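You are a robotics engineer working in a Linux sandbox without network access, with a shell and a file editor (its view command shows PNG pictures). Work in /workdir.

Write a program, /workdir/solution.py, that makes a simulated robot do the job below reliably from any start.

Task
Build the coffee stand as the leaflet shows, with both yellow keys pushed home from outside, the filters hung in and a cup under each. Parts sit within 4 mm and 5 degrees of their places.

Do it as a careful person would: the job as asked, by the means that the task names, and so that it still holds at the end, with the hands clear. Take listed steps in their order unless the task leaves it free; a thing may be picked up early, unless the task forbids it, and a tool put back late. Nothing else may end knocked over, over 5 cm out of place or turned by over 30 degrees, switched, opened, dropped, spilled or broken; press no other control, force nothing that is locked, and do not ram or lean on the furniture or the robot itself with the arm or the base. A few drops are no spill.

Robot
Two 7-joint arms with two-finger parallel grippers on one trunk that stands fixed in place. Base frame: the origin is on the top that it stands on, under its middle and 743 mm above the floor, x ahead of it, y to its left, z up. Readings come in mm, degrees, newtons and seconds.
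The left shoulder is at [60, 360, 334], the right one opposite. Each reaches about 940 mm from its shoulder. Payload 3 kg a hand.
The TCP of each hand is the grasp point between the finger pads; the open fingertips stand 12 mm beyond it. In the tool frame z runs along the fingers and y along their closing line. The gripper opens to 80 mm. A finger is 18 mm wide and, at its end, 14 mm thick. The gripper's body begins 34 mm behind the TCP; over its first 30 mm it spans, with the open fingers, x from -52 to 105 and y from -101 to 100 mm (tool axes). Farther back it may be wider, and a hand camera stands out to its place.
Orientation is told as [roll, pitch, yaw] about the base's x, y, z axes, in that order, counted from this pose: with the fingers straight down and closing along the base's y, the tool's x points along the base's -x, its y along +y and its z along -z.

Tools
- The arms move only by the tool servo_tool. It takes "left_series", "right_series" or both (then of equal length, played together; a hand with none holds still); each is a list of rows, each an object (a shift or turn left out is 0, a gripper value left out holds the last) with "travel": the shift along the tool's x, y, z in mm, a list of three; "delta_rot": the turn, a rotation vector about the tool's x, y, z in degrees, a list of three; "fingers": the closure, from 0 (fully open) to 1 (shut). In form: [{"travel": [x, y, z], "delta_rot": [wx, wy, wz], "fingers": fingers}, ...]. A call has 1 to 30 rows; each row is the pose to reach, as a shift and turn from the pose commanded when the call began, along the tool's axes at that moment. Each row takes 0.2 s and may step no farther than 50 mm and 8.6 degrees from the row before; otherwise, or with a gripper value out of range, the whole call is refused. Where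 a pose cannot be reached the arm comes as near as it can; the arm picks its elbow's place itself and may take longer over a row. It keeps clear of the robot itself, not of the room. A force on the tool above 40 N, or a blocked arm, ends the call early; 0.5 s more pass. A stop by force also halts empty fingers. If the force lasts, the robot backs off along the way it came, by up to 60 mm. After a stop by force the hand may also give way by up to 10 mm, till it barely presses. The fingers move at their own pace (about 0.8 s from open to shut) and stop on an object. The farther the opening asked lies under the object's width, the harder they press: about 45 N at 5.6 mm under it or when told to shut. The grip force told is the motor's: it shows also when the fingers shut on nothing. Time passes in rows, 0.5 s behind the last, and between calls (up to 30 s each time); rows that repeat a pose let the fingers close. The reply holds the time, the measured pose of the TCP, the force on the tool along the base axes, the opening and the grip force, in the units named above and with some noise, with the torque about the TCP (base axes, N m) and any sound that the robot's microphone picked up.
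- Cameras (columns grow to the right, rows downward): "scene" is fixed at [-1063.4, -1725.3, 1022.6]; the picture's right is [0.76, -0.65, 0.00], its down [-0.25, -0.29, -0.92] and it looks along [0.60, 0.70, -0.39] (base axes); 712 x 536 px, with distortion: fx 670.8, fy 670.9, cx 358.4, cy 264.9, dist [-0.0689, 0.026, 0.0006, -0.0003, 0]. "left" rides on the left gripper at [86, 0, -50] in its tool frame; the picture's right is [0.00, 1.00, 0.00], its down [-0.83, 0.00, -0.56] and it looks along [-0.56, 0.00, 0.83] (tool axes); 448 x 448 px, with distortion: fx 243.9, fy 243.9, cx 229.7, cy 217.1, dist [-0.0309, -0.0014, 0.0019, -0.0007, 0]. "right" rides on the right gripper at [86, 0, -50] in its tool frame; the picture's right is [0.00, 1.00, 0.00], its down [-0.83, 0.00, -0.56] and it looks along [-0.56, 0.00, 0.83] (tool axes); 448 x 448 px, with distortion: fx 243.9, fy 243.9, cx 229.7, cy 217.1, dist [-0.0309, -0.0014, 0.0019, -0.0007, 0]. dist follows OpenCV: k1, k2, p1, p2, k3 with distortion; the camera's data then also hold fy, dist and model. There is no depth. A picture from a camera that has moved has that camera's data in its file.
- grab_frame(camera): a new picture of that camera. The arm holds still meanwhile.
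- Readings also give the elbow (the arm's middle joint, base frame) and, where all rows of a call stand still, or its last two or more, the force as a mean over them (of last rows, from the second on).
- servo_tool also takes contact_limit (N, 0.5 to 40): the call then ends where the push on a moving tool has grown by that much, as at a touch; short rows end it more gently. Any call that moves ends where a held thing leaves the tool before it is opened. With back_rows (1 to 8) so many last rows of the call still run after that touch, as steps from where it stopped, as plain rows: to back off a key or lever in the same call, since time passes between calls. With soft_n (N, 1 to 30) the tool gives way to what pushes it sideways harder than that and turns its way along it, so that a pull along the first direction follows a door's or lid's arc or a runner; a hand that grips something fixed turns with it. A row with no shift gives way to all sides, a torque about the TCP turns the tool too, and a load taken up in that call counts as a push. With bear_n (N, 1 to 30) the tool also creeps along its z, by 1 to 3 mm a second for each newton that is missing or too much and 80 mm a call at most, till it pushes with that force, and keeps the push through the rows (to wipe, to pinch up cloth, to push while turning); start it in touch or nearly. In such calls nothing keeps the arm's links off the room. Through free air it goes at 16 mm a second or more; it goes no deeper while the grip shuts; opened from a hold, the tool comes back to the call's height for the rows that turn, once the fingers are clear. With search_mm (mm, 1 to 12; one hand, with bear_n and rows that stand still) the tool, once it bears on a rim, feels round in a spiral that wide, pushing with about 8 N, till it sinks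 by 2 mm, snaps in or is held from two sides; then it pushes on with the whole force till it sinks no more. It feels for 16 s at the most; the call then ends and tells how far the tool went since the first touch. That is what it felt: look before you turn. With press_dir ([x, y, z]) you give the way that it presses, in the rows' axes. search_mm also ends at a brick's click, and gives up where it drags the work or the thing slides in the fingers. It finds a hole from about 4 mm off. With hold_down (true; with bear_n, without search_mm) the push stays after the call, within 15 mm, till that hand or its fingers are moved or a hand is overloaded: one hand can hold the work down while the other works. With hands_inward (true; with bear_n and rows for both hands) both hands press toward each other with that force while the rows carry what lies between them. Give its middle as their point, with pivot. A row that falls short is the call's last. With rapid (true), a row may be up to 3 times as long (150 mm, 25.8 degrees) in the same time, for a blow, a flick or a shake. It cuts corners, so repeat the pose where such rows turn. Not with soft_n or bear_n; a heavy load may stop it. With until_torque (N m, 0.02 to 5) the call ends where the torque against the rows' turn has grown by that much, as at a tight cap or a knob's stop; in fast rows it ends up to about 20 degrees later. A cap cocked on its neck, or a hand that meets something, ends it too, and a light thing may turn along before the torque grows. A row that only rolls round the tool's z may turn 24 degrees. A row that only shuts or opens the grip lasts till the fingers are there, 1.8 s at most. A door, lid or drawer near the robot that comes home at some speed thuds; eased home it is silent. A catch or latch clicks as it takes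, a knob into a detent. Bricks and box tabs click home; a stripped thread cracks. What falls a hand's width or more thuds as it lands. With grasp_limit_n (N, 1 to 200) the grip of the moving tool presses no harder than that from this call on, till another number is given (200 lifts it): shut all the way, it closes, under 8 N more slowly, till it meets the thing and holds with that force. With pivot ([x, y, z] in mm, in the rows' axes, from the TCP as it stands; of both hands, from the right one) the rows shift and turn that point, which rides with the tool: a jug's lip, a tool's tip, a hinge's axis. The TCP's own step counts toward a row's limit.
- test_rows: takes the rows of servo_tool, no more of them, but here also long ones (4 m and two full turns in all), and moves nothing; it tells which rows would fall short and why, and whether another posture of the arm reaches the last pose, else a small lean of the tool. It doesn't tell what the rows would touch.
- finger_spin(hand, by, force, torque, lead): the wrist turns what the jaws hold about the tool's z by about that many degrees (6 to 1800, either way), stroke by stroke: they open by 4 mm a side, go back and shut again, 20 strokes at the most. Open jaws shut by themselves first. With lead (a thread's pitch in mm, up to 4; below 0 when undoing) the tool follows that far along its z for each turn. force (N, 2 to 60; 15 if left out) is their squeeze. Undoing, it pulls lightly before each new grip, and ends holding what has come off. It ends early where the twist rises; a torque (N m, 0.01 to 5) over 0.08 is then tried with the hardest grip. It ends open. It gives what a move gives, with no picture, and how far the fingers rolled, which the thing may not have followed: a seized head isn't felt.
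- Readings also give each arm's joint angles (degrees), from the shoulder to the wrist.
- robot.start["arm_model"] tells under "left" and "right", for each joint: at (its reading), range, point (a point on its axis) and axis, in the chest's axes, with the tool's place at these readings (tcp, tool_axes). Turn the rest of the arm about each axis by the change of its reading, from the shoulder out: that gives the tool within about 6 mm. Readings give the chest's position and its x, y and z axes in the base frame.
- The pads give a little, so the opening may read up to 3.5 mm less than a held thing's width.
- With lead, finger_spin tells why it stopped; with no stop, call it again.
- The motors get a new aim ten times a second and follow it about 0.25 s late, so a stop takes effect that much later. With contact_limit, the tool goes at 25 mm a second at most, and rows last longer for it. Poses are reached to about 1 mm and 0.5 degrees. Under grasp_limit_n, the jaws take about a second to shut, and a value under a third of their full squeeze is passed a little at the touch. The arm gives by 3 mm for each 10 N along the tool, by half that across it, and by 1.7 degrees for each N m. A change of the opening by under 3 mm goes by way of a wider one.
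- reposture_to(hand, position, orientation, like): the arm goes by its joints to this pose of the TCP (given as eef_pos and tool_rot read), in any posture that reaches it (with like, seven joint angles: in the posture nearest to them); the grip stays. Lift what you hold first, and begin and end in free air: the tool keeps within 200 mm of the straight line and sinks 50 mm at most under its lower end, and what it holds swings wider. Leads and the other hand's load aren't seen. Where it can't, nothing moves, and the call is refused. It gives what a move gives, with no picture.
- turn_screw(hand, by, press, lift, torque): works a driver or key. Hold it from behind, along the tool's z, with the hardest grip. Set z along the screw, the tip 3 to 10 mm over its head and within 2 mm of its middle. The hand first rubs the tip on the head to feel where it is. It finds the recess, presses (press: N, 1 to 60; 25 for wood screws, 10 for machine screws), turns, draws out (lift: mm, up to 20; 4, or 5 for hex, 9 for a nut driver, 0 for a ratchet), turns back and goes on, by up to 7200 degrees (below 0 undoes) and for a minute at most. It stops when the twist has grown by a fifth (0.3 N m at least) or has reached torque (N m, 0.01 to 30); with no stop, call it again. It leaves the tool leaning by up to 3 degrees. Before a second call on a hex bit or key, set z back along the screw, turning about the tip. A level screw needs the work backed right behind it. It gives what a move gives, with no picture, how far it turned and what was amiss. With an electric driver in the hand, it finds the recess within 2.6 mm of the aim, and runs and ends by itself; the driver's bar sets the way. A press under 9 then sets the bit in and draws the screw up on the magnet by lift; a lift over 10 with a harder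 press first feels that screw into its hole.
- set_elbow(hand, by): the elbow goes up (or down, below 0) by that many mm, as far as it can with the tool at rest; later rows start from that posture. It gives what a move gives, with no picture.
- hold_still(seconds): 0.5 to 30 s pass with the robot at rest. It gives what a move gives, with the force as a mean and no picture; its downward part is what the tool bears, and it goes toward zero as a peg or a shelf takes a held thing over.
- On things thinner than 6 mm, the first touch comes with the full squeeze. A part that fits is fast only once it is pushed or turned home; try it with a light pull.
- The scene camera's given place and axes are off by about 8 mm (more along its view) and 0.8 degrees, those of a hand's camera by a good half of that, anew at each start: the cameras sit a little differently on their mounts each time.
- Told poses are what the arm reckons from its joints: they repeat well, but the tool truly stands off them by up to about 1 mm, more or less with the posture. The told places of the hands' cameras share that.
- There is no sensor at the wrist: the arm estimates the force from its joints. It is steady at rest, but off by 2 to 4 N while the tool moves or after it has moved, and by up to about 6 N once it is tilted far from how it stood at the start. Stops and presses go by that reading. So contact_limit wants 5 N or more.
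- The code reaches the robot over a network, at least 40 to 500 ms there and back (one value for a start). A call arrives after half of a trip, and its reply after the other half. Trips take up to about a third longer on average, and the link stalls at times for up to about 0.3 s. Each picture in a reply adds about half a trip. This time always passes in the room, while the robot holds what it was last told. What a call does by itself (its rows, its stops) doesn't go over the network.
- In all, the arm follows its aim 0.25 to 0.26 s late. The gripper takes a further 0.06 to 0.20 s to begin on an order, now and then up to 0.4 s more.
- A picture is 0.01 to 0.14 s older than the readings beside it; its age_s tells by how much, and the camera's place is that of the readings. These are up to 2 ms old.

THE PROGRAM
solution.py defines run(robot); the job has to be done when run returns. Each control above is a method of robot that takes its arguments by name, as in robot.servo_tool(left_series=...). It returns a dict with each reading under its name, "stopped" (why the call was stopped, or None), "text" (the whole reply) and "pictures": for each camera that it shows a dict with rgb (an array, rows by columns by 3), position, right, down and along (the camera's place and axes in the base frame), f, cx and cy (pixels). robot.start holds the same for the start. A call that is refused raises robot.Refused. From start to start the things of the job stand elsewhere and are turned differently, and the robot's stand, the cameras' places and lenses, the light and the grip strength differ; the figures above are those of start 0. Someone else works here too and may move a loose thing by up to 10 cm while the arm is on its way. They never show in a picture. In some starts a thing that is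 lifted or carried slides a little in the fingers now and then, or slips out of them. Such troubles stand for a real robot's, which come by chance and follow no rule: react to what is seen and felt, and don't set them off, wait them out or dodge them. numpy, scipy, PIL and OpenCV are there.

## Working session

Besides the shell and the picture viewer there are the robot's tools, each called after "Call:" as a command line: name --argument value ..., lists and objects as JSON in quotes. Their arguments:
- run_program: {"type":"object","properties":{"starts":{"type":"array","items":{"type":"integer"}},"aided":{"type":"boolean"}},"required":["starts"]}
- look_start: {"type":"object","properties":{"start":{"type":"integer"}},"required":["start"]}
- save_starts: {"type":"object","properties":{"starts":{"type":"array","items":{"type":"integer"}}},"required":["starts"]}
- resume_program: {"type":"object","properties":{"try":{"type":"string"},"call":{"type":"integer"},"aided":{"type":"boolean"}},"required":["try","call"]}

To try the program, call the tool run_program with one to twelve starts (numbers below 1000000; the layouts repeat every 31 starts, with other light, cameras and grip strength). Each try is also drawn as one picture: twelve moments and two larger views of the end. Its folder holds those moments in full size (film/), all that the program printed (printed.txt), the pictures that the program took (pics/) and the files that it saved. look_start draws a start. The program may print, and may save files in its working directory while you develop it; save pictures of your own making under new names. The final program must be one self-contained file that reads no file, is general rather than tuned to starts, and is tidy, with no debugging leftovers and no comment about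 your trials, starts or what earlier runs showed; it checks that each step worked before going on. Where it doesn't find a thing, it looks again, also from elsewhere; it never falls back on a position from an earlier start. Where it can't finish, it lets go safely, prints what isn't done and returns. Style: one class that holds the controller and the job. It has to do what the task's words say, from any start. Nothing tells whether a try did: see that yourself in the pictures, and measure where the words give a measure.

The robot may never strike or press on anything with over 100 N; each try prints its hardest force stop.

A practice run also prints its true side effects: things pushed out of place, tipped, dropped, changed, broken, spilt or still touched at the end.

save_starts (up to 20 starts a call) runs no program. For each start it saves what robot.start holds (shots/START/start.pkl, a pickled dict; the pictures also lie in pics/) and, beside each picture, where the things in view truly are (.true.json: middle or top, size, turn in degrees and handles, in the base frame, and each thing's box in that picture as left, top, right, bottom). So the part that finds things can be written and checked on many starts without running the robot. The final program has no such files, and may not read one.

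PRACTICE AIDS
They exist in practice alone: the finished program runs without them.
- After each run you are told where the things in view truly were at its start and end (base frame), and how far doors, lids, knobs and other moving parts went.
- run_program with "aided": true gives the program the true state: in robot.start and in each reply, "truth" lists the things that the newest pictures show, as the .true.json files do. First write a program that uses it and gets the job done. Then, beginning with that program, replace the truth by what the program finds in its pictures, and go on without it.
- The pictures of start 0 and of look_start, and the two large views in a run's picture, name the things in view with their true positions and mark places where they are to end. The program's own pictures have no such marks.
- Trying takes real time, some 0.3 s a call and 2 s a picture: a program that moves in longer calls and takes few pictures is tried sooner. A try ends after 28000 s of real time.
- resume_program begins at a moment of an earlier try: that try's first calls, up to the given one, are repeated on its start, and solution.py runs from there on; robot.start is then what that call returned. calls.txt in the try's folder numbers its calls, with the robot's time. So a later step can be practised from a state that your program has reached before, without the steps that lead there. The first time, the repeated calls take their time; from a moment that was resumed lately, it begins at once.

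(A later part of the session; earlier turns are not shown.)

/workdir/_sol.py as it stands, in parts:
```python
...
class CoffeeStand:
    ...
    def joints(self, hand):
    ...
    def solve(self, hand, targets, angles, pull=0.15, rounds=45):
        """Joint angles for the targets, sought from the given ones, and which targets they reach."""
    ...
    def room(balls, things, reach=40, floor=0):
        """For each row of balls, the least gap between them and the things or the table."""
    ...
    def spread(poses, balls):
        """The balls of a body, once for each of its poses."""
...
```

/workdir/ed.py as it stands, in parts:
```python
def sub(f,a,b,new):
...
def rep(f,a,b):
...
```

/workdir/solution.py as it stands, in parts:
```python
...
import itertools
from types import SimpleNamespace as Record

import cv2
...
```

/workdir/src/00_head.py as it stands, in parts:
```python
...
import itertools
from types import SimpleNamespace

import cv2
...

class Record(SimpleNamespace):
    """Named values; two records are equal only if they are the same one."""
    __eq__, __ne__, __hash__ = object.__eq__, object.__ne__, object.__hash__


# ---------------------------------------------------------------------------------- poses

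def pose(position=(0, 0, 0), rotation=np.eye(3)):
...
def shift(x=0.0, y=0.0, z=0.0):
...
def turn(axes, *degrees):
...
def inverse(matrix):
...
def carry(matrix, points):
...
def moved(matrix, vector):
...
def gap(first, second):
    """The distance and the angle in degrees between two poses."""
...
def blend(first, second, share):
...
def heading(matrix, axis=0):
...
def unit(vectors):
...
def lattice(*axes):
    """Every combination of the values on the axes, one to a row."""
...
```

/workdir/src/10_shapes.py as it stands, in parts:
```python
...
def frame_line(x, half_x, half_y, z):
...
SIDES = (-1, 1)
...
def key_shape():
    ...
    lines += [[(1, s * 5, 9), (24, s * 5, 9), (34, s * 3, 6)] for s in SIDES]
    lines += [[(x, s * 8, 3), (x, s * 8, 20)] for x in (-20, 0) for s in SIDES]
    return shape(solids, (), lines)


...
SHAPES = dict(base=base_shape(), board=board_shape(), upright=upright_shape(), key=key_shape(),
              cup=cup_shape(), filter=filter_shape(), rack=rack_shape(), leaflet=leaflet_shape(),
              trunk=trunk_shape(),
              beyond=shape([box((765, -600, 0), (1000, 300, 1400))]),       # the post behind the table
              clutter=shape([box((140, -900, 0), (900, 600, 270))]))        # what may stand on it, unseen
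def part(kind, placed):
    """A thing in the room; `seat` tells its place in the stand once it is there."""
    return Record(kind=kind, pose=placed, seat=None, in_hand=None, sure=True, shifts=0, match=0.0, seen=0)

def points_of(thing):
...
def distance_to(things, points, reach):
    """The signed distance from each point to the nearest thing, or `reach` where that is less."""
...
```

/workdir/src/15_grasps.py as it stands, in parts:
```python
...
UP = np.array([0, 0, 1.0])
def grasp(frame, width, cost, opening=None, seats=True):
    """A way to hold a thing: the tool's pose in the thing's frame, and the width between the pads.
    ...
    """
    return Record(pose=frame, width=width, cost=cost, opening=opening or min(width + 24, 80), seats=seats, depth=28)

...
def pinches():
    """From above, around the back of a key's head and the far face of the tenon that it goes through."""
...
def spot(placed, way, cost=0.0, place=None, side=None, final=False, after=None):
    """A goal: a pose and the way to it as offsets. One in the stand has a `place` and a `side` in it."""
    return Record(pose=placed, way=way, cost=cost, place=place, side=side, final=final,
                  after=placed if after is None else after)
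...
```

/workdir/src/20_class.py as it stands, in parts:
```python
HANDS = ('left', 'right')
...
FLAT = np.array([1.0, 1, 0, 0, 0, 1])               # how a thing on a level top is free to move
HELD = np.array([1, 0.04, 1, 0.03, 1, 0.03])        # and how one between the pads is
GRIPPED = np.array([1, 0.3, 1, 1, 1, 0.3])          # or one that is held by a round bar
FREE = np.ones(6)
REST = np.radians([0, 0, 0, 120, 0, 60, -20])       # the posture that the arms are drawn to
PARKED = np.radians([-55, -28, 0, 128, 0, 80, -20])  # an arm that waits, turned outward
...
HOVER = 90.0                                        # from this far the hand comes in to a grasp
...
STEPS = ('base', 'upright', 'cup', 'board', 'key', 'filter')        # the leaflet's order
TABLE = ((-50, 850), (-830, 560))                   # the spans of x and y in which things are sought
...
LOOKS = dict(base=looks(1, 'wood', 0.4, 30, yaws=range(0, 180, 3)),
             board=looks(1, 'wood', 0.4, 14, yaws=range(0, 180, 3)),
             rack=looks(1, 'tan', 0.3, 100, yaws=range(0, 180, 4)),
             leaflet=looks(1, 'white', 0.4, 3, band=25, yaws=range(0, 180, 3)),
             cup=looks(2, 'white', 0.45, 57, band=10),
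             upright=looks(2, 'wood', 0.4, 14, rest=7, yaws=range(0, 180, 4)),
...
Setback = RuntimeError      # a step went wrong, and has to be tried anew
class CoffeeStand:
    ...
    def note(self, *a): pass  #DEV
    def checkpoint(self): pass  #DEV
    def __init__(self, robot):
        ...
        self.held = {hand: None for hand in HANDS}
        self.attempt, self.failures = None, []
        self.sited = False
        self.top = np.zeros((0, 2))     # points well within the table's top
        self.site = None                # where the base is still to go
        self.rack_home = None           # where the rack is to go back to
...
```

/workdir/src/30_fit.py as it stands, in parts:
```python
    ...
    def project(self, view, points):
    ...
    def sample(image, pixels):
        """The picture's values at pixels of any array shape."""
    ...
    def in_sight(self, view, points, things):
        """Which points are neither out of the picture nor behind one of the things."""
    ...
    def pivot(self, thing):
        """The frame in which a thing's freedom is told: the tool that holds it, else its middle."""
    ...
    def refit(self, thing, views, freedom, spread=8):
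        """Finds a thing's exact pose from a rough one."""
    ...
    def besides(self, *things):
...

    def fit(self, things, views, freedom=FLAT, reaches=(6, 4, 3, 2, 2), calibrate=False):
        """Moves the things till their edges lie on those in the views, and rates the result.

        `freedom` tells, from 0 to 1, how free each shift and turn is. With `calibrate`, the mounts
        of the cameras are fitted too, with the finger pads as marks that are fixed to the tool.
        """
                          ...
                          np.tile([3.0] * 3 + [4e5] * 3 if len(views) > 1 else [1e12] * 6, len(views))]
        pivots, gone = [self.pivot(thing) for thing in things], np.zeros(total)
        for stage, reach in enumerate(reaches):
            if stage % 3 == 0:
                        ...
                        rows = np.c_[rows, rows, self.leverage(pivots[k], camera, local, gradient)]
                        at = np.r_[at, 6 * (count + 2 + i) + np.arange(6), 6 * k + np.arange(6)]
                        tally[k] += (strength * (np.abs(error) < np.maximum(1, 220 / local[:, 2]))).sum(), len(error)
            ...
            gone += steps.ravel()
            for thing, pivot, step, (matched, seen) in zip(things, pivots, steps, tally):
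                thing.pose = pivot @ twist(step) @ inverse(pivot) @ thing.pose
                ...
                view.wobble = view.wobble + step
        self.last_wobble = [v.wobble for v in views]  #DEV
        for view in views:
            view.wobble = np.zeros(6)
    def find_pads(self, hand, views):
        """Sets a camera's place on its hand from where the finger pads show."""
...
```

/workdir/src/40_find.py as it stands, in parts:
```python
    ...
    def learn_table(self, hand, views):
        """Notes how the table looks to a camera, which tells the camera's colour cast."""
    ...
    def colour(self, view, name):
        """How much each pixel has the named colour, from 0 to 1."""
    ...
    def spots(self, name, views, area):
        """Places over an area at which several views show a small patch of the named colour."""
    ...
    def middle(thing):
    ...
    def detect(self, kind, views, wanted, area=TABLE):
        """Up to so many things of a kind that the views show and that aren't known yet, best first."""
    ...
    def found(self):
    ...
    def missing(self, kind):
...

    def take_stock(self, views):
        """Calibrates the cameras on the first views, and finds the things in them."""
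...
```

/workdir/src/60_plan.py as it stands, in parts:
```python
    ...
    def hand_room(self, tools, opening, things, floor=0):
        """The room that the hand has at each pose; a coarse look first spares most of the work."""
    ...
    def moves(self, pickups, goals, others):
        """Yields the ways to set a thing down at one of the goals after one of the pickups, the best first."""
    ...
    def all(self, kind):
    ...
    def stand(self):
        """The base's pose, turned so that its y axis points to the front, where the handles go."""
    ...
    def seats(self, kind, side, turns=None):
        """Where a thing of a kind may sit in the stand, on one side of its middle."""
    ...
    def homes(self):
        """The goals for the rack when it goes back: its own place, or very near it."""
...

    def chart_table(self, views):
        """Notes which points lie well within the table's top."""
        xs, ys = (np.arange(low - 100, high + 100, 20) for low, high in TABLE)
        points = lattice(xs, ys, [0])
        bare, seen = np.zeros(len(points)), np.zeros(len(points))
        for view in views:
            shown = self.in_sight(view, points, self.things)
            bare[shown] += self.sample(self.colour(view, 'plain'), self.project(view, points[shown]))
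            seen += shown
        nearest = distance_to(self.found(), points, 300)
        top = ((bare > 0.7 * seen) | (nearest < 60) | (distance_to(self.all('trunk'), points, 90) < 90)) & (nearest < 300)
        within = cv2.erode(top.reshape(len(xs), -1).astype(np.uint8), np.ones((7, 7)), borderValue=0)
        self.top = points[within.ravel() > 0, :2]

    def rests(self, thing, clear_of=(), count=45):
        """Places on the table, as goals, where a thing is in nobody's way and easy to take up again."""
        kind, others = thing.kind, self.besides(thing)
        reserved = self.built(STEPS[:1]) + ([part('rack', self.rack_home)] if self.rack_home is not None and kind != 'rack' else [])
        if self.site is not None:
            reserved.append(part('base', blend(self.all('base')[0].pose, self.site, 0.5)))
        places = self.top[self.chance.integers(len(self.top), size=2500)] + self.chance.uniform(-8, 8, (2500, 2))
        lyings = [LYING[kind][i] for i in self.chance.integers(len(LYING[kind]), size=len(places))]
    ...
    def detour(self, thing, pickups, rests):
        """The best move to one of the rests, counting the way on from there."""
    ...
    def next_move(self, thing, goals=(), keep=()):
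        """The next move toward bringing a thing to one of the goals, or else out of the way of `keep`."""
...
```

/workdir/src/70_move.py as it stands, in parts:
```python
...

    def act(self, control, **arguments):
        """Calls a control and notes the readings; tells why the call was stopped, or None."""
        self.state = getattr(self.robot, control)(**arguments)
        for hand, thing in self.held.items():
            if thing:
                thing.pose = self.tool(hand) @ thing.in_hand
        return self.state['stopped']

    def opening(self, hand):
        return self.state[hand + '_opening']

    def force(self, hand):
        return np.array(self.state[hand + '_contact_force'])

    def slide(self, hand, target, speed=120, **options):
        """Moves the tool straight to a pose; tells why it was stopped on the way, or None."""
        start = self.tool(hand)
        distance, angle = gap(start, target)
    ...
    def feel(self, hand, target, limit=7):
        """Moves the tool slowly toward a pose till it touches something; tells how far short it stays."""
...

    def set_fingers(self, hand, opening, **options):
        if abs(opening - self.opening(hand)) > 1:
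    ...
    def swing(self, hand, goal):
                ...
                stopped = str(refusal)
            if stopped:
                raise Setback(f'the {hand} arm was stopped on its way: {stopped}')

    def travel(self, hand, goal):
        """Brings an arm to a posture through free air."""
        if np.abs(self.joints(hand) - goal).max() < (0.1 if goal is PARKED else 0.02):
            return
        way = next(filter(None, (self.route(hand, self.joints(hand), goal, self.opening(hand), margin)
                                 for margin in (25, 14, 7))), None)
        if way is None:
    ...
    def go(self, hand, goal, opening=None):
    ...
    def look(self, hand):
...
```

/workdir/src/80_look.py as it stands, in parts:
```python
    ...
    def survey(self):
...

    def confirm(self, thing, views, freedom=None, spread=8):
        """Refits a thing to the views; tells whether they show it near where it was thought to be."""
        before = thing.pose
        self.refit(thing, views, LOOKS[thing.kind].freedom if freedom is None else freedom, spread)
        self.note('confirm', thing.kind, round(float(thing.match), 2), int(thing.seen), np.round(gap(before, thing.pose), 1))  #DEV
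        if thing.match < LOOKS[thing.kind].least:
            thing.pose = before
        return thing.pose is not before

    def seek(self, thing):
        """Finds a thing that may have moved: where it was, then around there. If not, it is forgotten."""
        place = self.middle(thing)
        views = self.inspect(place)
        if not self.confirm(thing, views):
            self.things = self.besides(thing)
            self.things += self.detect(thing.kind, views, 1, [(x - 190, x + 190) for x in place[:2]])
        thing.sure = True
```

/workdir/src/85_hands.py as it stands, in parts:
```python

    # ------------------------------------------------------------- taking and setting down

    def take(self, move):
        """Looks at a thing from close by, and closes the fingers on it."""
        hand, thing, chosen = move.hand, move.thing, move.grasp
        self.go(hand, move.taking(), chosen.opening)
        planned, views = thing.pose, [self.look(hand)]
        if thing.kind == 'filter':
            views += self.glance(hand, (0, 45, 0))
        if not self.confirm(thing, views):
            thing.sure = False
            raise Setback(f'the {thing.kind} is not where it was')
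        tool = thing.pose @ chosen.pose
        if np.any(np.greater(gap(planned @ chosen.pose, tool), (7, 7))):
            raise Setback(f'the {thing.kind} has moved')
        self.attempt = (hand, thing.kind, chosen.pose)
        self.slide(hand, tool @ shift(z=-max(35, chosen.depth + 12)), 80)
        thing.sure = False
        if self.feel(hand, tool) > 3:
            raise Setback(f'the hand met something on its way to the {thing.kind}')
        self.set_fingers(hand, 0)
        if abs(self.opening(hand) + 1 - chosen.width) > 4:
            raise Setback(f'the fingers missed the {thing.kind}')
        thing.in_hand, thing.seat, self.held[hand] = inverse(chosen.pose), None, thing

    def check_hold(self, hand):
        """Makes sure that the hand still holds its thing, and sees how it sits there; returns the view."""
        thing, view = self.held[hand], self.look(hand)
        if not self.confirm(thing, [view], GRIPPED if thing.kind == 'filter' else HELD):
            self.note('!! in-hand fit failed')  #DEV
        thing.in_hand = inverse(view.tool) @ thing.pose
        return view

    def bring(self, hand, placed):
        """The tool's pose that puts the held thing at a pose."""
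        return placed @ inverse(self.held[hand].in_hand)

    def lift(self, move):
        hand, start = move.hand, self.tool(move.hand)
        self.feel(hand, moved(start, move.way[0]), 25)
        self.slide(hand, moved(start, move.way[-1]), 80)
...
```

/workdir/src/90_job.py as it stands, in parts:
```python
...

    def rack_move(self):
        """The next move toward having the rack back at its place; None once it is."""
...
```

```bash
cd /workdir; sed -n 277,320p runs/012_start1/log.txt | grep -n "look\|confirm" | cut -c1-120; python3 shots.py 012_start1 35 209 211 -o
```

```text
6:[200 310s r471]   look l
7:[200 310s r471] confirm key 0.81 66 [0.9 0.3]
17:[210 324s r494]   look l
18:[210 324s r494] confirm key 0.64 46 [2.2 0.2]
19:[210 324s r494] confirm board 0.52 28 [0.8 0.5]
21:[212 325s r497]   look l
22:[212 325s r497] confirm key 0.59 46 [0.5 0.2]
24:[212 325s r497] confirm board 0.31 14 [1.1 0. ]
39:[223 340s r524]   look l
40:[223 340s r524] confirm key 0.36 55 [ 6.8 25.9]Traceback (most recent call last):
  File "/workdir/shots.py", line 17, in <module>
    job,v,s=shot(run,int(a)); im=overlay(job,v,job.things if ov else [],sc); cv2.putText(im,a,(5,20),0,0.7,(0,255,255),2); ims.append(im)
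            ~~~~^^^^^^^^^^^^
  File "/workdir/shots.py", line 5, in shot
    d=glob.glob(f'runs/{run}')[0]; s=pickle.load(open(f'{d}/shot{c:03d}.pkl','rb'))
                                                 ~~~~^^^^^^^^^^^^^^^^^^^^^^^^^^^^^
FileNotFoundError: [Errno 2] No such file or directory: 'runs/012_start1/shot209.pkl'
```

```bash
cd /workdir; python3 shots.py 012_start1 35 210 212 223 -o
```

```text
(no output)
```

View /workdir/v/m.png

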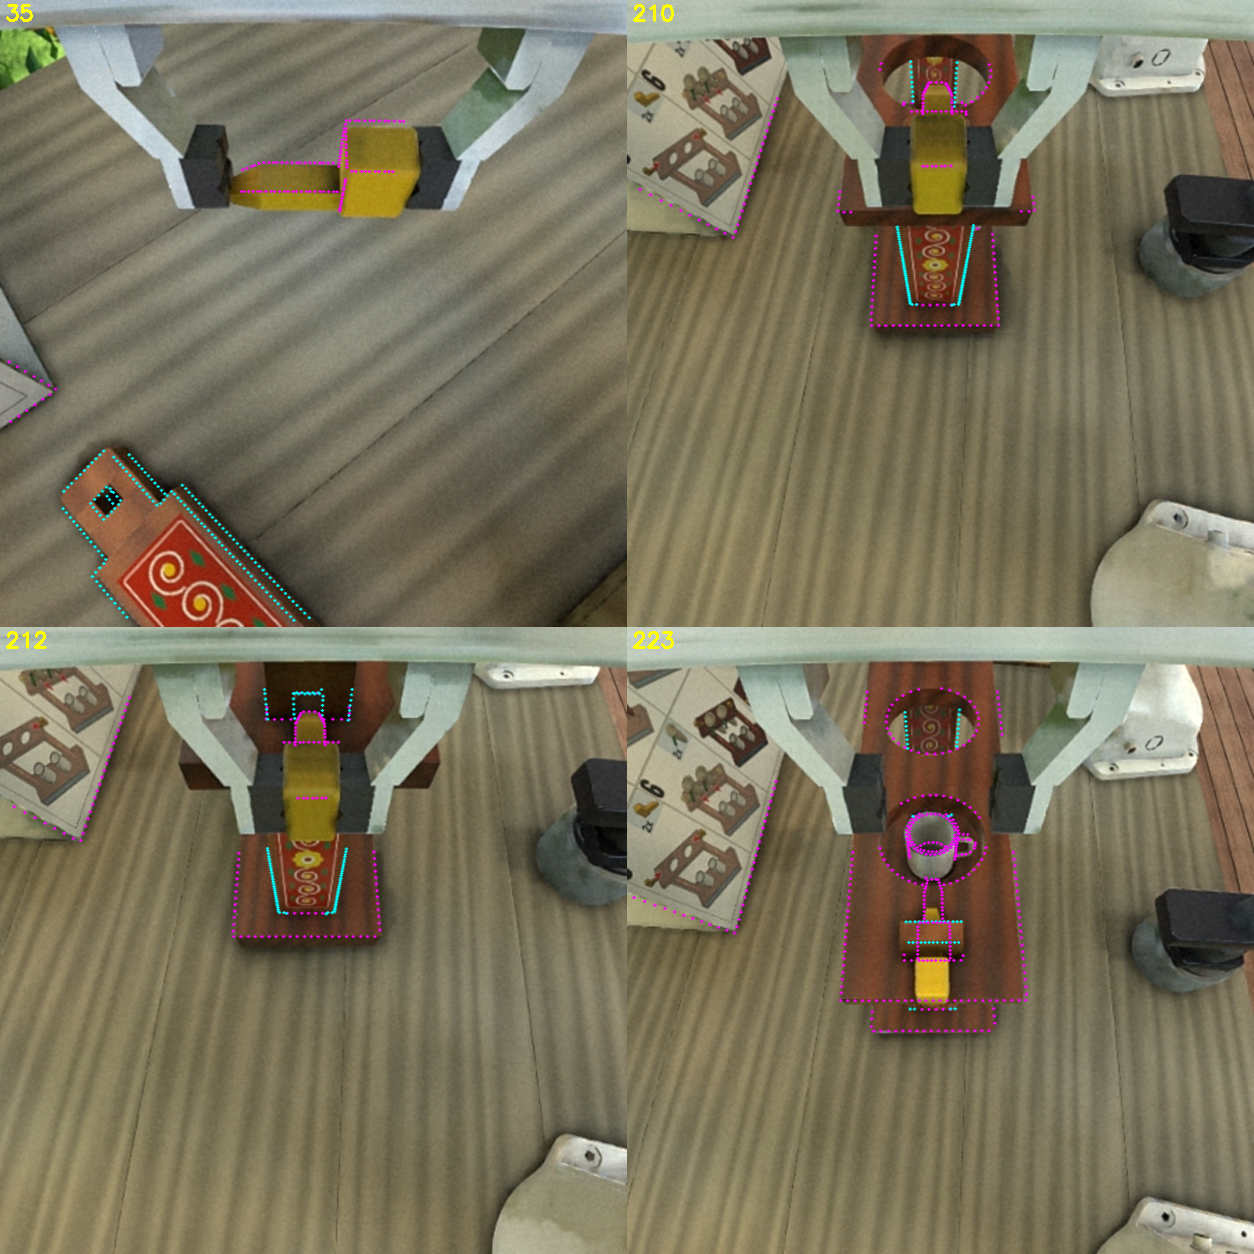

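```bash
cd /workdir; sleep 200; cat v/dry_all.txt v/o1.txt v/o2.txt | cut -c1-230
```

```text
0 44s 18 [319.   4.] bo:l12/12 cu:r0/0 ba:l0/0 fi:r71/20 ra:l42/42 U:r34/56 cu:l0/0 U:l34/56 C:r0/0 C:l0/0 B:l0/0 K:l0/0 K:l15/15 fi^r22/65 F:r7/7 fi^r30/72 F:l7/7 R:l30/30
2 29s 17 [310.   1.] bo:r0/0 ke:l15/15 ke:l0/0 ba:l0/0 ra:r30/30 U:r34/56 U:r34/56 C:r0/0 C:r30/30 B:l0/0 K:l0/0 K:l30/30 fi^r13/72 F:l32/32 fi^r43/66 F:l7/7 R:r30/30
4 50s 22 [313. -11.] bo:r0/0 cu:l0/0 ke:l0/0 cu:r15/15 ke:r0/0 ba:l0/0 fi:r21/22 ra:r42/42 up:r0/0 up:r34/34 U:r12/78 U:r34/56 C:l0/0 C:r0/0 B:r0/0 K:r0/0 K:l0/0 fi^r20/71 F:l32/32 fi^r23/64 F:l7/7 R:r42/42
6 43s 19 [344. -69.] cu:l0/0 ke:l15/15 cu:r0/0 ke:r0/0 fi:r22/20 ba:l0/0 ra:r30/30 fi:l29/44 U:r12/78 U:l34/56 C:r0/0 C:l0/0 B:r12/12 K:l0/0 K:r0/0 F:r30/72 ~ fi^l17/58 F:r14/14 R:r30/30
8 29s 18 [275. 130.] bo:r0/0 cu:l0/0 ke:l0/0 ba:l12/12 fi:l7/18 U:r34/56 U:l34/56 C:r0/0 C:l30/30 B:r0/0 K:l15/15 ra:l30/30 K:r15/15 F:l30/72 fi:r55/56 fi^r13/60 F:r14/14 R:l30/30
10 47s 20 [318.  12.] bo:r12/12 cu:r0/0 ke:l0/0 ba:l0/0 fi:l38/8 fi:r52/13 ra:r50/50 U:r34/56 U:r34/56 C:r0/0 cu:l15/15 C:r30/30 B:l12/12 K:l0/0 ra:r42/42 K:r40/40 F:l21/64 fi^r20/71 F:l32/32 R:r50/50
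12 38s 19 [349. -95.] cu:l0/0 cu:r0/0 ke:r0/0 ke:l0/0 ba:l0/0 fi:l39/20 up:r34/34 U:r34/56 U:l34/56 C:r0/0 C:l0/0 B:l0/0 K:l0/0 K:r0/0 fi^r21/64 F:l32/32 fi:r53/53 fi^r21/64 F:l0/0
14 16s 12 [ 312. -189.] bo:r12/12 cu:r0/0 fi:r17/18 ba:l0/0 U:r34/56 ra:r0/0 U:r34/56 C:l15/15 C:r30/30 ra:r0/0 B:r24/24 K:l0/0 !!key !!key !!RACK
1 29s 16 [339. -51.] bo:l0/0 cu:r0/0 ke:r20/20 ke:l0/0 ba:l0/0 U:l24/66 U:r34/56 C:r0/0 cu:l15/15 C:r30/30 B:l0/0 K:r0/0 K:l0/0 F:r52/21 fi^r31/72 F:l7/7
3 38s 19 [317.   4.] bo:r0/0 ke:r0/0 ba:l0/0 fi:r21/20 ra:r50/50 U:l12/78 U:l34/56 C:l30/30 C:r30/30 B:l0/0 K:r15/15 ke:r0/0 K:l0/0 fi:r12/12 F:r40/73 ra:r30/30 fi^r30/72 F:r7/7 R:r50/50
5 33s 18 [318.  -9.] bo:l12/12 cu:r0/0 ke:l0/0 ba:l0/0 ra:r42/42 U:r34/56 U:l34/56 C:r0/0 C:r30/30 B:l0/0 K:l0/0 ke:l40/40 K:r15/15 F:r42/73 fi:l12/11 fi^l30/72 F:r7/7 R:r42/42
7 38s 17 [337. -26.] bo:r0/0 cu:l0/0 ke:l0/0 ba:l0/0 fi:r22/13 U:r34/56 U:l34/56 C:l0/0 C:r30/30 B:r0/0 K:l0/0 K:r0/0 F:r30/72 ra:r50/50 fi^r22/71 F:r32/32 R:r50/50
9 30s 14 [346. -71.] cu:r0/0 ke:l0/0 ba:l0/0 ra:l42/42 U:l12/78 U:l34/56 C:r0/0 C:l0/0 B:r24/24 K:l0/0 K:r30/30 F:r22/64 fi^r32/72 F:l7/7 !!RACK
11 35s 20 [351. -76.] bo:l0/0 cu:r0/0 ke:r0/0 cu:r0/0 ke:r0/0 ba:l0/0 fi:r34/33 fi:r20/20 ra:r30/30 U:r34/56 U:r34/56 C:r0/0 C:r15/15 B:l0/0 K:r0/0 K:l15/15 F:r21/64 fi^r17/58 F:l7/7 R:r30/30
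13 30s 15 [311. -95.] cu:l0/0 ke:r0/0 fi:l41/33 ba:l0/0 U:r34/56 !!upright ra:l50/50 U:r34/56 C:l30/30 C:l30/30 B:r12/12 K:r0/0 K:l0/0 F:l41/66 fi^r33/59 F:l7/7 !!RACK
15 35s 17 [333. -32.] bo:l0/0 ke:l0/0 ba:l0/0 fi:r40/33 ra:r50/50 U:r34/56 U:r34/56 C:r15/15 C:r15/15 B:l0/0 K:r15/15 K:l0/0 fi^r30/72 F:l7/7 fi^r17/58 F:r0/0 R:r50/50
17 24s 15 [322.  -9.] cu:r0/0 ke:l47/47 ba:l0/0 U:r34/56 U:l34/56 C:r0/0 C:r30/30 B:r24/24 K:l0/0 ke:l40/40 K:r15/15 F:l21/21 fi:r53/53 fi^r30/72 F:r7/7
```

```bash
cd /workdir; python3 - <<'E'
from ed import *
rep('00_head.py','from types import SimpleNamespace\n','from types import SimpleNamespace as Record\n')
rep('00_head.py','''

class Record(SimpleNamespace):
    """Named values; two records are equal only if they are the same one."""
    __eq__, __ne__, __hash__ = object.__eq__, object.__ne__, object.__hash__
''','')
rep('10_shapes.py',"return Record(kind=kind, pose=placed, seat=None, in_hand=None, sure=True, shifts=0, match=0.0, seen=0)",
"""return Record(identity=object(), kind=kind, pose=placed, seat=None, in_hand=None, sure=True, checked=False,
                  shifts=0, match=0.0, seen=0)""")
rep('15_grasps.py',"return Record(pose=placed, way=way, cost=cost, place=place, side=side, final=final,","return Record(identity=object(), pose=placed, way=way, cost=cost, place=place, side=side, final=final,")
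rep('15_grasps.py',", seats=seats, depth=28)",", seats=seats)")
rep('10_shapes.py',"""    lines += [[(x, s * 8, 3), (x, s * 8, 20)] for x in (-20, 0) for s in SIDES]
""","""    lines += [[(x, s * 8, 3), (x, s * 8, 20)] for x in (-20, 0) for s in SIDES]
    lines += [frame_line(-10, 10, 8, 0.4)] + [[(1, s * 5, 0.4), (24, s * 5, 0.4)] for s in SIDES]
""")
rep('30_fit.py',"def fit(self, things, views, freedom=FLAT, reaches=(6, 4, 3, 2, 2), calibrate=False):","def fit(self, things, views, freedom=FLAT, reaches=(6, 4, 3, 2, 2), joined=False, calibrate=False):")
rep('30_fit.py',"""is. With `calibrate`, the mounts
        of the cameras are fitted too, with the finger pads as marks that are fixed to the tool.""","""is; `joined` things move as one.
        With `calibrate`, the cameras' mounts are fitted too, with the finger pads as marks on the tool.""")
rep('30_fit.py',"""        pivots, gone = [self.pivot(thing) for thing in things], np.zeros(total)
""","""        slots = [0] * count if joined else list(range(count))
        pivots, gone = [self.pivot(things[slot]) for slot in slots], np.zeros(total)
""")
rep('30_fit.py',"6 * k + np.arange(6)]","6 * slots[k] + np.arange(6)]")
rep('30_fit.py',"zip(things, pivots, steps, tally)","zip(things, pivots, steps[slots], tally)")
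rep('30_fit.py',"        self.last_wobble = [v.wobble for v in views]  #DEV\n","")
rep('20_class.py',"FREE = np.ones(6)\n","""FIRM = np.array([0.08, 0.08, 0, 0, 0, 0.008])       # and the stand, whose place is well known
FREE = np.ones(6)
""")
rep('20_class.py',"        self.attempt, self.failures = None, []\n","        self.grip = {}                  # how far each hand was open when it took hold\n        self.failures = []              # the grasps that went wrong\n        self.searches = dict.fromkeys(LOOKS, 0)\n")
sub('40_find.py','    def take_stock(',None,'''    def calibrate(self, views):
        """Fits the cameras' mounts to the finger pads and to the largest things."""
        for hand in HANDS:
            own = [view for view in views if view.hand == hand]
            self.find_pads(hand, own)
            self.learn_table(hand, own)
        for kind in ('base', 'board', 'rack'):
            self.things += self.detect(kind, views, 1)
        self.fit(self.found(), views, reaches=(6, 4, 3, 2, 2, 2), calibrate=True)
''')
sub('60_plan.py','    def chart_table(','    def rests(','''    def chart_table(self, views):
        """Notes which points lie well within the table's top, and where something may lie unnoticed."""
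        xs, ys = (np.arange(low - 100, high + 100, 20) for low, high in TABLE)
        points = lattice(xs, ys, [0])
        bare, seen = np.zeros(len(points)), np.zeros(len(points))
        for view in views:
            shown = self.in_sight(view, points, self.things)
            bare[shown] += self.sample(self.colour(view, 'plain'), self.project(view, points[shown]))
            seen += shown
        nearest, robot = distance_to(self.found(), points, 300), distance_to(self.all('trunk'), points, 90)
        top = (((bare > 0.7 * seen) | (nearest < 60) | (robot < 90)) & (nearest < 300)).reshape(len(xs), -1).astype(np.uint8)
        self.top = points[cv2.erode(top, np.ones((7, 7)), borderValue=0).ravel() > 0, :2]
        around = cv2.morphologyEx(top, cv2.MORPH_CLOSE, np.ones((11, 11)))
        doubt = (1 - (bare + 0.2) / (seen + 0.5)) * (nearest > 8) * (robot > 15)
        doubt = cv2.GaussianBlur(around * doubt.reshape(top.shape), (0, 0), 1.5).ravel()
        self.nooks = []
        for _ in range(5):
            self.nooks.append(points[np.argmax(doubt)] + 20 * UP)
            doubt[np.linalg.norm(points - self.nooks[-1], axis=1) < 130] = 0

''')
rep('20_class.py',"        self.site = None ","        self.nooks = []                 # places on it where a thing may have been overlooked\n        self.site = None ")
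sub('70_move.py','    def act(','    def opening(','''    def act(self, control, **arguments):
        """Calls a control and notes the readings; tells why the call was stopped, or None."""
        self.state = getattr(self.robot, control)(**arguments)
        stopped = self.state['stopped']
        if stopped and 'left the tool' in stopped:
            self.state = self.robot.hold_still(seconds=1)
            self.ncall += 1  #DEV
        for hand, thing in self.held.items():
            if thing:
                thing.pose = self.tool(hand) @ thing.in_hand
                if self.opening(hand) < self.grip[hand] / 2:
                    self.held[hand], thing.sure = None, False
                    thing.pose[2, 3] -= max(points_of(thing)[:, 2].min(), 0)
                    raise Setback(f'the {thing.kind} slipped out of the fingers')
        return stopped

''')
rep('70_move.py','''    def set_fingers(''','''    def glide(self, hand, target, speed=120):
        """Moves the tool straight to a pose through free air, and makes sure that it gets there."""
        stopped = self.slide(hand, target, speed)
        if stopped or np.any(np.greater(gap(self.tool(hand), target), (5, 3))):
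            raise Setback(f'the {hand} arm fell short of its aim')

    def set_fingers(''')
rep('70_move.py','''            if stopped:
                raise Setback(f'the {hand} arm was stopped on its way: {stopped}')
''','''            if stopped:
                self.rise(hand)
                raise Setback(f'the {hand} arm was stopped on its way: {stopped}')

    def rise(self, hand):
        """Draws the tool back or up a little, whichever leaves it more room."""
        tools = [self.tool(hand) @ shift(z=-40), moved(self.tool(hand), 40 * UP)]
        self.feel(hand, tools[np.argmax(self.hand_room(tools, self.opening(hand), self.besides(self.held[hand])))], 15)
''')
sub('80_look.py','    def confirm(',None,'''    def confirm(self, thing, views, freedom=None, spread=8):
        """Refits a thing to the views; tells whether they show it near where it was thought to be."""
        freedom, before = LOOKS[thing.kind].freedom if freedom is None else freedom, thing.pose
        self.fit([thing], views, freedom, (2, 2, 2))
        near, thing.pose = (thing.pose, thing.match), before
        self.refit(thing, views, freedom, spread)
        if thing.match < near[1] + 0.04:
            thing.pose, thing.match = near
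        self.note('confirm', thing.kind, round(float(near[1]), 2), round(float(thing.match), 2), int(thing.seen), np.round(gap(before, thing.pose), 1))  #DEV
        if thing.match < LOOKS[thing.kind].least:
            thing.pose = before
        return thing.pose is not before

    def follow_stand(self, views):
        """Sets the stand, with all that is in it, to where the views show it."""
        parts = self.all('base') + [thing for thing in self.things if thing.seat]
        before = [thing.pose for thing in parts]
        frame = [thing for thing in parts if thing.kind in ('base', 'upright', 'board')]
        self.fit(frame, views, FIRM, joined=True)
        seen = sum(thing.seen for thing in frame)
        fits = seen < 40 or sum(thing.match * (thing.seen + 15) for thing in frame) > 0.35 * seen
        change = parts[0].pose @ inverse(before[0]) if fits else np.eye(4)
        self.note('stand', [(t.kind[:2], round(float(t.match), 2), int(t.seen)) for t in frame], (parts[0].pose - before[0])[:2, 3], round(gap(parts[0].pose, before[0])[1], 1))  #DEV
        for thing, was in zip(parts, before):
            thing.pose = change @ was
        return fits

    def look_around(self, kind, place):
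        """Adds the things of a kind that new views of a place show."""
        views = self.inspect(place)
        self.things += self.detect(kind, views, self.missing(kind), [(x - 190, x + 190) for x in place[:2]])

    def seek(self, thing):
        """Finds a thing that may have moved: where it was, then around there. If not, it is forgotten."""
        place = self.middle(thing)
        views, thing.sure = self.inspect(place), True
        if thing.seat:
            self.follow_stand(views)
            if self.sits(thing, views):
                return
            thing.seat = None
        before = thing.pose
        if not self.confirm(thing, views, FREE if abs(place[2] - self.resting(thing)) > 5 else None, 14):
            others = self.besides(thing)
            self.things = others
            for again in self.detect(thing.kind, views, 1, [(x - 190, x + 190) for x in place[:2]]):
                thing.pose, self.things = again.pose, others + [thing]
        if thing.kind == 'base' and thing in self.things:
            change = thing.pose @ inverse(before)
            change = change if gap(thing.pose, before)[1] < 90 else thing.pose @ turn('z', 180) @ inverse(before)
            for inside in (t for t in self.things if t.seat):
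                inside.pose = change @ inside.pose

    @staticmethod
    def resting(thing):
        """The height of a thing's middle when it lies on the table as it should."""
        body = SHAPES[thing.kind]
        return (body.high[2] - body.low[2]) / 2

    def sits(self, thing, views):
        """Whether the views show a part in its seat."""
        seat = self.stand() @ thing.seat.place
        thing.pose = seat
        shown = self.confirm(thing, views, FREE, 4)
        distance = np.linalg.norm(self.middle(thing) - self.middle(part(thing.kind, seat)))
        self.note('sits', thing.kind, shown, round(distance, 1), round(gap(thing.pose, seat)[1], 1))  #DEV
        if shown and distance < 3.5 and gap(thing.pose, seat)[1] < (4.5 if thing.seat.final else 10):
            thing.pose = seat
        return thing.pose is seat and shown

    def take_stock(self):
        """Looks over the whole table for the things that aren't known yet, and then into its nooks."""
        views = self.survey()
        if not self.table_tint:
            self.calibrate(views)
        for kind in LOOKS:
            self.things += self.detect(kind, views, self.missing(kind)) if self.missing(kind) else []
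        self.chart_table(views)
        self.note('stock', [(t.kind, self.middle(t).round(), round(float(t.match), 2)) for t in self.found()], self.nooks)  #DEV
        for kind in filter(self.missing, LOOKS):
            hints = self.spots(LOOKS[kind].colour, views, TABLE) if kind in ('key', 'filter') else []
            hints = [hint for hint in hints if distance_to(self.all(kind), hint[None], 20)[0] > 15]
            for place in hints[:3] + self.nooks:
                if self.missing(kind):
                    self.note('look around', kind, place)  #DEV
                    self.look_around(kind, place)
''')
open('/workdir/src/85_hands.py','w').write('''
    # ------------------------------------------------------------- taking and setting down

    def reach_in(self, hand, tool, opening, width, beyond=0):
        """Comes in to a pose by feel and shuts the fingers there; backs off if they don't find that width."""
        try:
            self.glide(hand, tool @ shift(z=-40), 80)
            if self.feel(hand, tool @ shift(z=beyond)) > 3 + beyond:
                raise Setback('the hand met something on its way in')
            self.set_fingers(hand, 0)
            if abs(self.opening(hand) + 1 - width) > max(3, width / 14):
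                raise Setback('the fingers did not find what they were to hold')
        except Setback:
            self.back_off(hand, opening, tool)
            raise

    def back_off(self, hand, opening, tool):
        """Opens the fingers, and draws the hand back from a pose."""
        self.set_fingers(hand, opening)
        if gap(self.tool(hand), tool)[0] < 20:
            self.slide(hand, self.tool(hand) @ shift(z=-25), 40)
        self.slide(hand, tool @ shift(z=-HOVER))

    def take(self, move):
        """Looks at a thing from close by and closes the fingers on it; tells whether it still lay as planned."""
        hand, thing, chosen = move.hand, move.thing, move.grasp
        self.go(hand, move.taking(), chosen.opening)
        planned, views = thing.pose, [self.look(hand)]
        if thing.kind == 'filter':
            views += self.glance(hand, (0, 45, 0))
        thing.sure = self.confirm(thing, views)
        tool = thing.pose @ chosen.pose
        if not thing.sure or np.any(np.greater(gap(planned @ chosen.pose, tool), (7, 7))):
            return False
        thing.sure = False
        self.reach_in(hand, tool, chosen.opening, chosen.width, 3 if thing.kind == 'base' else 0)
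        for other in self.all('filter'):
            other.sure &= other is not thing and distance_to([thing], points_of(other), 3).min() > 2.5 or bool(other.seat)
        thing.in_hand, thing.seat, thing.checked = inverse(chosen.pose), None, False
        self.held[hand], self.grip[hand] = thing, self.opening(hand)
        return True

    def lift(self, move):
        hand, start = move.hand, self.tool(move.hand)
        try:
            self.feel(hand, moved(start, move.way[0]), 25)
        finally:
            self.slide(hand, moved(start, move.way[-1]), 80)

    def check_hold(self, hand):
        """Sees how the held thing sits in the fingers; returns the view."""
        thing, view = self.held[hand], self.look(hand)
        freedom, tool, expected = GRIPPED if thing.kind == 'filter' else HELD, self.tool(hand), thing.pose
        if not self.confirm(thing, [view], freedom) and thing.seen > 30:
            tries = [part(thing.kind, tool @ turn('y', swing) @ thing.in_hand) for swing in range(-60, 61, 12)]
            rated = []
            for guess in tries:
                thing.pose = guess.pose
                self.refit(thing, [view], freedom, 14)
                rated.append((thing.match, thing.pose))
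            match, placed = max(rated, key=lambda each: each[0])
            thing.pose = placed if match > LOOKS[thing.kind].least + 0.1 else expected
            self.note('!! in-hand search', round(float(match), 2), np.round(gap(placed, expected), 1))  #DEV
        thing.in_hand = inverse(tool) @ thing.pose
        return view

    def bring(self, hand, placed):
        """The tool's pose that puts the held thing at a pose."""
        return placed @ inverse(self.held[hand].in_hand)

    def release(self, hand, opening):
        self.held[hand] = None
        self.back_off(hand, opening, self.tool(hand))

    def press(self, hand, direction, force, **options):
        """Pushes along a direction with a force for a moment."""
        along = (direction @ self.tool(hand)[:3, :3]).tolist()
        self.act('servo_tool', **{hand + '_series': [{}] * 5}, bear_n=force, press_dir=along, **options)

    def aim(self, move):
        """Looks at the held thing and at the stand; returns the pose that the thing is to reach."""
        view = self.check_hold(move.hand)
        if np.any(np.greater(gap(inverse(move.thing.in_hand), move.grasp.pose), (14, 14))):
            raise Setback(f'the {move.thing.kind} has slid in the fingers')
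        if move.goal.place is None:
            return move.goal.pose
        if not self.follow_stand([view]):
            self.all('base')[0].sure = False
            raise Setback('the stand is not where it was')
        return self.stand() @ move.goal.place

    def short_of(self, hand, placed, direction):
        """How far the held thing still has to go along a direction."""
        return (self.middle(part(self.held[hand].kind, placed)) - self.middle(self.held[hand])) @ direction

    def plug(self, hand, placed):
        """Feels a tenon into its mortise, or the board onto its tenons, and pushes it home."""
        self.feel(hand, self.bring(hand, moved(placed, -3 * UP)), 8)
        self.note('plug short', self.short_of(hand, placed, -UP))  #DEV
        if self.short_of(hand, placed, -UP) > 4:
            self.press(hand, -UP, 15, search_mm=4)
            self.note('plug short after search', self.short_of(hand, placed, -UP))  #DEV
        self.press(hand, -UP, 20)
        self.note('plug short after press', self.short_of(hand, placed, -UP), (self.held[hand].pose - placed)[:3, 3])  #DEV
        if self.short_of(hand, placed, -UP) > 3.5:
            raise Setback(f'the {self.held[hand].kind} does not go home')

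    def thread(self, hand, placed, out):
        """Feels for the board with a key's shank, and slides the key along it into the tenon."""
        self.feel(hand, self.bring(hand, moved(placed, out - 5 * UP)), 6)
        level = self.held[hand].pose[2, 3] - placed[2, 3] + 0.6
        self.note('key level', level)  #DEV
        self.slide(hand, self.bring(hand, moved(placed, out + level * UP)))
        if self.feel(hand, self.bring(hand, moved(placed, level * UP)), 7) > 6:
            raise Setback('the key does not go in')

    def lay(self, hand, placed):
        """Lowers the held thing till it rests."""
        short = self.feel(hand, self.bring(hand, moved(placed, -5 * UP)), 6) - 5
        self.note('down short', short)  #DEV
        if short > 8:
            raise Setback(f'something is in the way of the {self.held[hand].kind}')

    def set_down(self, move):
        """Brings the held thing to its goal, lets go, and sees how it stands."""
        hand, thing, goal = move.hand, move.thing, move.goal
        self.go(hand, move.setting)
        above, near = goal.way
        placed, start = self.aim(move), self.tool(hand)
        try:
            self.glide(hand, self.bring(hand, moved(placed, above)), 60)
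            self.glide(hand, self.bring(hand, moved(placed, near)), 60)
            if goal.place is not None:
                placed = self.aim(move)
                self.glide(hand, self.bring(hand, moved(placed, near)), 60)
            if goal.place is None or thing.kind in ('cup', 'filter'):
                self.lay(hand, placed)
            elif thing.kind == 'key':
                self.thread(hand, placed, near * [1, 1, 0])
            else:
                self.plug(hand, placed)
        except Setback:
            if self.held[hand] and self.short_of(hand, moved(placed, near), unit(near)) > 2:
                self.slide(hand, moved(self.tool(hand), self.short_of(hand, moved(placed, near), unit(near)) * unit(near)), 30)
            self.slide(hand, start, 60)
            raise
        self.release(hand, move.grasp.opening)
        views = [self.look(hand)]
        if goal.place is None:
            thing.pose, thing.shifts = goal.after, thing.shifts + 1
            thing.sure = self.confirm(thing, views)
        else:
            thing.seat, thing.pose = goal, placed
            thing.sure = self.follow_stand(views) and (thing.kind == 'key' or self.sits(thing, views))
        self.note('set', thing.kind, thing.sure, np.round(gap(thing.pose, placed), 1))  #DEV

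    def change_plan(self, move, goals):
        """A new move for the thing in the hand, as it is held now: to one of the goals, or else to a rest."""
        held = Record(**{**vars(move.grasp), 'pose': inverse(move.thing.in_hand)})
        pickup = Record(thing=move.thing, hand=move.hand, grasp=held, blockers=[], cost=0, taking=lambda: True)
        for count in (45, 400):
            if again := next(self.moves([pickup], goals, self.besides(move.thing)), None) or self.detour(
                    move.thing, [pickup], self.rests(move.thing, count=count)):
                return again
        return None

    def put_away(self, hand):
        """Lowers the held thing, just as it is held, over the clearest spot near by, and lets go."""
        thing, tool = self.held[hand], self.tool(hand)
        load, others = points_of(thing), self.besides(thing)
        offsets = lattice(*[np.arange(-200, 201, 40)] * 2, [-load[:, 2].min()])
        tools = np.array([moved(tool, offset) for offset in offsets])
        rooms = self.room(self.spread([pose(o) for o in offsets], load), others, 60, -99) + self.hand_room(tools, 80, others, -99)
        on_top = np.linalg.norm(self.middle(thing)[:2] + offsets[:, None, :2] - self.top, axis=2).min(1) < 20
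        reached = self.solve(hand, tools, np.tile(self.joints(hand), (len(tools), 1)), pull=0, rounds=20)[1]
        best = np.argmax(rooms + 100 * on_top + 50 * reached - np.linalg.norm(offsets[:, :2], axis=1) / 20)
        self.feel(hand, moved(tool, offsets[best] * [1, 1, 0]), 10)
        self.feel(hand, moved(self.tool(hand), (offsets[best, 2] - 20) * UP), 8)
        self.release(hand, 80)
        thing.sure = False

    def deliver(self, move):
        """Sets the held thing down; where that fails, it tries again, and then looks for a rest."""
        hand = move.hand
        for attempt in range(5):
            try:
                return self.set_down(move)
            except Setback as setback:
                if not self.held[hand]:
                    raise
                self.note('SETBACK holding', setback)  #DEV
            again = attempt < 2 and self.all('base')[0].sure and (move.goal.final or move.goal.place is not None)
            self.failures += [(hand, move.thing.kind, move.grasp.pose)] * (attempt == 2)
            if not (move := self.change_plan(move, [move.goal] if again else [])):
                break
        self.put_away(hand)
        raise Setback('a thing could not be set down where it should be')

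    def shift_base(self, move):
        """Carries the base just over the table to its site."""
        hand, base, site = move.hand, move.thing, self.site
        self.sited = False
        try:
            self.slide(hand, moved(self.tool(hand), 9 * UP), 15)
            while gap(base.pose, aim := moved(site, 6 * UP))[0] > 90:
                self.glide(hand, self.bring(hand, blend(base.pose, aim, 80 / gap(base.pose, aim)[0]))
                           @ shift(z=base.pose[2, 3] - 9), 22)
            self.slide(hand, self.bring(hand, moved(site, 9 * UP)), 22)
            self.feel(hand, self.bring(hand, moved(site, -2 * UP)), 12)
            self.sited = True
        finally:
            self.release(hand, move.grasp.opening)
            base.pose, self.site = pose(base.pose[:3, 3] * [1, 1, 0]) @ turn('z', heading(base.pose)), None
        base.sure = self.confirm(base, [self.look(hand)])

    def pinch(self, move):
        """Squeezes a key's head against its tenon; the fingers' opening tells that it is home."""
        hand, key, chosen = move.hand, move.thing, move.grasp
        self.go(hand, move.taking(), chosen.opening)
        self.follow_stand([self.look(hand)])
        tool, key.sure = key.pose @ chosen.pose, False
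        self.reach_in(hand, tool, chosen.opening, chosen.width)
        key.sure = key.checked = self.opening(hand) < chosen.width + 1.2
        self.back_off(hand, chosen.opening, tool)

    def perform(self, move):
        thing = move.thing
        self.note('MOVE', thing.kind, move.hand, *(('to', move.goal.side, move.goal.final, move.goal.pose[:3, 3]) if move.goal else ['pinch']), 'cost', round(move.cost, 1), 'w', move.grasp.width)  #DEV
        try:
            if move.goal is None:
                self.pinch(move)
            elif not self.take(move):
                self.note('replan')  #DEV
            elif thing.kind == 'base':
                self.shift_base(move)
            else:
                if thing.kind == 'rack' and self.rack_home is None:
                    self.rack_home = thing.pose
                self.lift(move)
                self.deliver(move)
        except Setback:
            self.failures.append((move.hand, thing.kind, move.grasp.pose))
            raise
''')
rep('85_hands.py','''            while gap(base.pose, aim := moved(site, 6 * UP))[0] > 90:
                self.glide(hand, self.bring(hand, blend(base.pose, aim, 80 / gap(base.pose, aim)[0]))
                           @ shift(z=base.pose[2, 3] - 9), 22)
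            self.slide(hand, self.bring(hand, moved(site, 9 * UP)), 22)
''','''            for share in np.linspace(0, 1, int(gap(start, site)[0] / 120) + 2)[1:]:
                if self.slide(hand, self.bring(hand, moved(blend(start, site, share), 9 * UP)), 22):
                    raise Setback('the base was stopped on its way')
''')
rep('85_hands.py',"        hand, base, site = move.hand, move.thing, self.site\n","        hand, base, start, site = move.hand, move.thing, move.thing.pose, self.site\n")
sub('90_job.py','    def rack_move(',None,'''    def pinch_move(self):
        """The way to squeeze home a key that is in its tenon; None once both are home."""
        for key in (key for key in self.all('key') if not key.checked):
            pickups = self.pickups(key, pinches(), self.besides(key), [], [UP])
            if pickup := next((p for p in pickups if p.taking() is not None), None):
                return Record(**vars(pickup), goal=None)
        return None

    def rack_astray(self):
        return any(np.any(np.greater(gap(rack.pose, self.rack_home), (42, 22)))
                   for rack in self.all('rack') if self.rack_home is not None)

    def rack_move(self):
        """The next move toward having the rack back at its place; None once it is."""
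        if not self.rack_astray():
            return None
        if move := self.next_move(self.all('rack')[0], self.homes()):
            return move
        raise Setback('no way to put the rack back')

    def step_move(self, kind):
        """The next move of one of the leaflet's steps; None once that step is done."""
        if self.missing(kind):
            self.take_stock()
        if self.missing(kind):
            raise Setback(f'a {kind} is nowhere to be seen')
        if kind == 'base':
            return None if any(thing.seat for thing in self.things) else self.base_move()
        return self.part_move(kind) or (self.pinch_move() if kind == 'key' else None)

    def advance(self):
        """Does the next thing that is to be done; tells whether there was one."""
        for thing in self.found():
            if not thing.sure:
                self.seek(thing)
        move = next(filter(None, map(self.step_move, STEPS)), None) or self.rack_move()
        if move:
            self.perform(move)
        return bool(move)

    def review(self):
        """Looks over the finished stand; tells whether all its parts are seen in their seats."""
        views = self.inspect(carry(self.stand(), (0, 0, 170)), 4, 330)
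        self.follow_stand(views)
        for thing in (t for t in self.things if t.seat):
            seat = thing.pose
            thing.sure = self.sits(thing, views) or thing.seen < 40
            thing.pose = seat
        return all(thing.sure for thing in self.things)

    def build(self):
        """Does the job, or as much of it as can be done."""
        if not self.found():
            self.take_stock()
        setbacks = reviews = 0
        for _ in range(70):
            self.checkpoint()  #DEV
            try:
                if not self.advance():
                    reviews += 1
                    if self.review() or reviews > 2:
                        break
            except Setback as setback:
                print(setback)
                self.note('SETBACK', setback)  #DEV
                setbacks += 1
                if setbacks > 5:
                    break
        for hand in HANDS:
            self.travel(hand, PARKED)
''')
E
cat v/dry_all.txt | cut -c1-230 | tail -13
```

```text
(no output)
```

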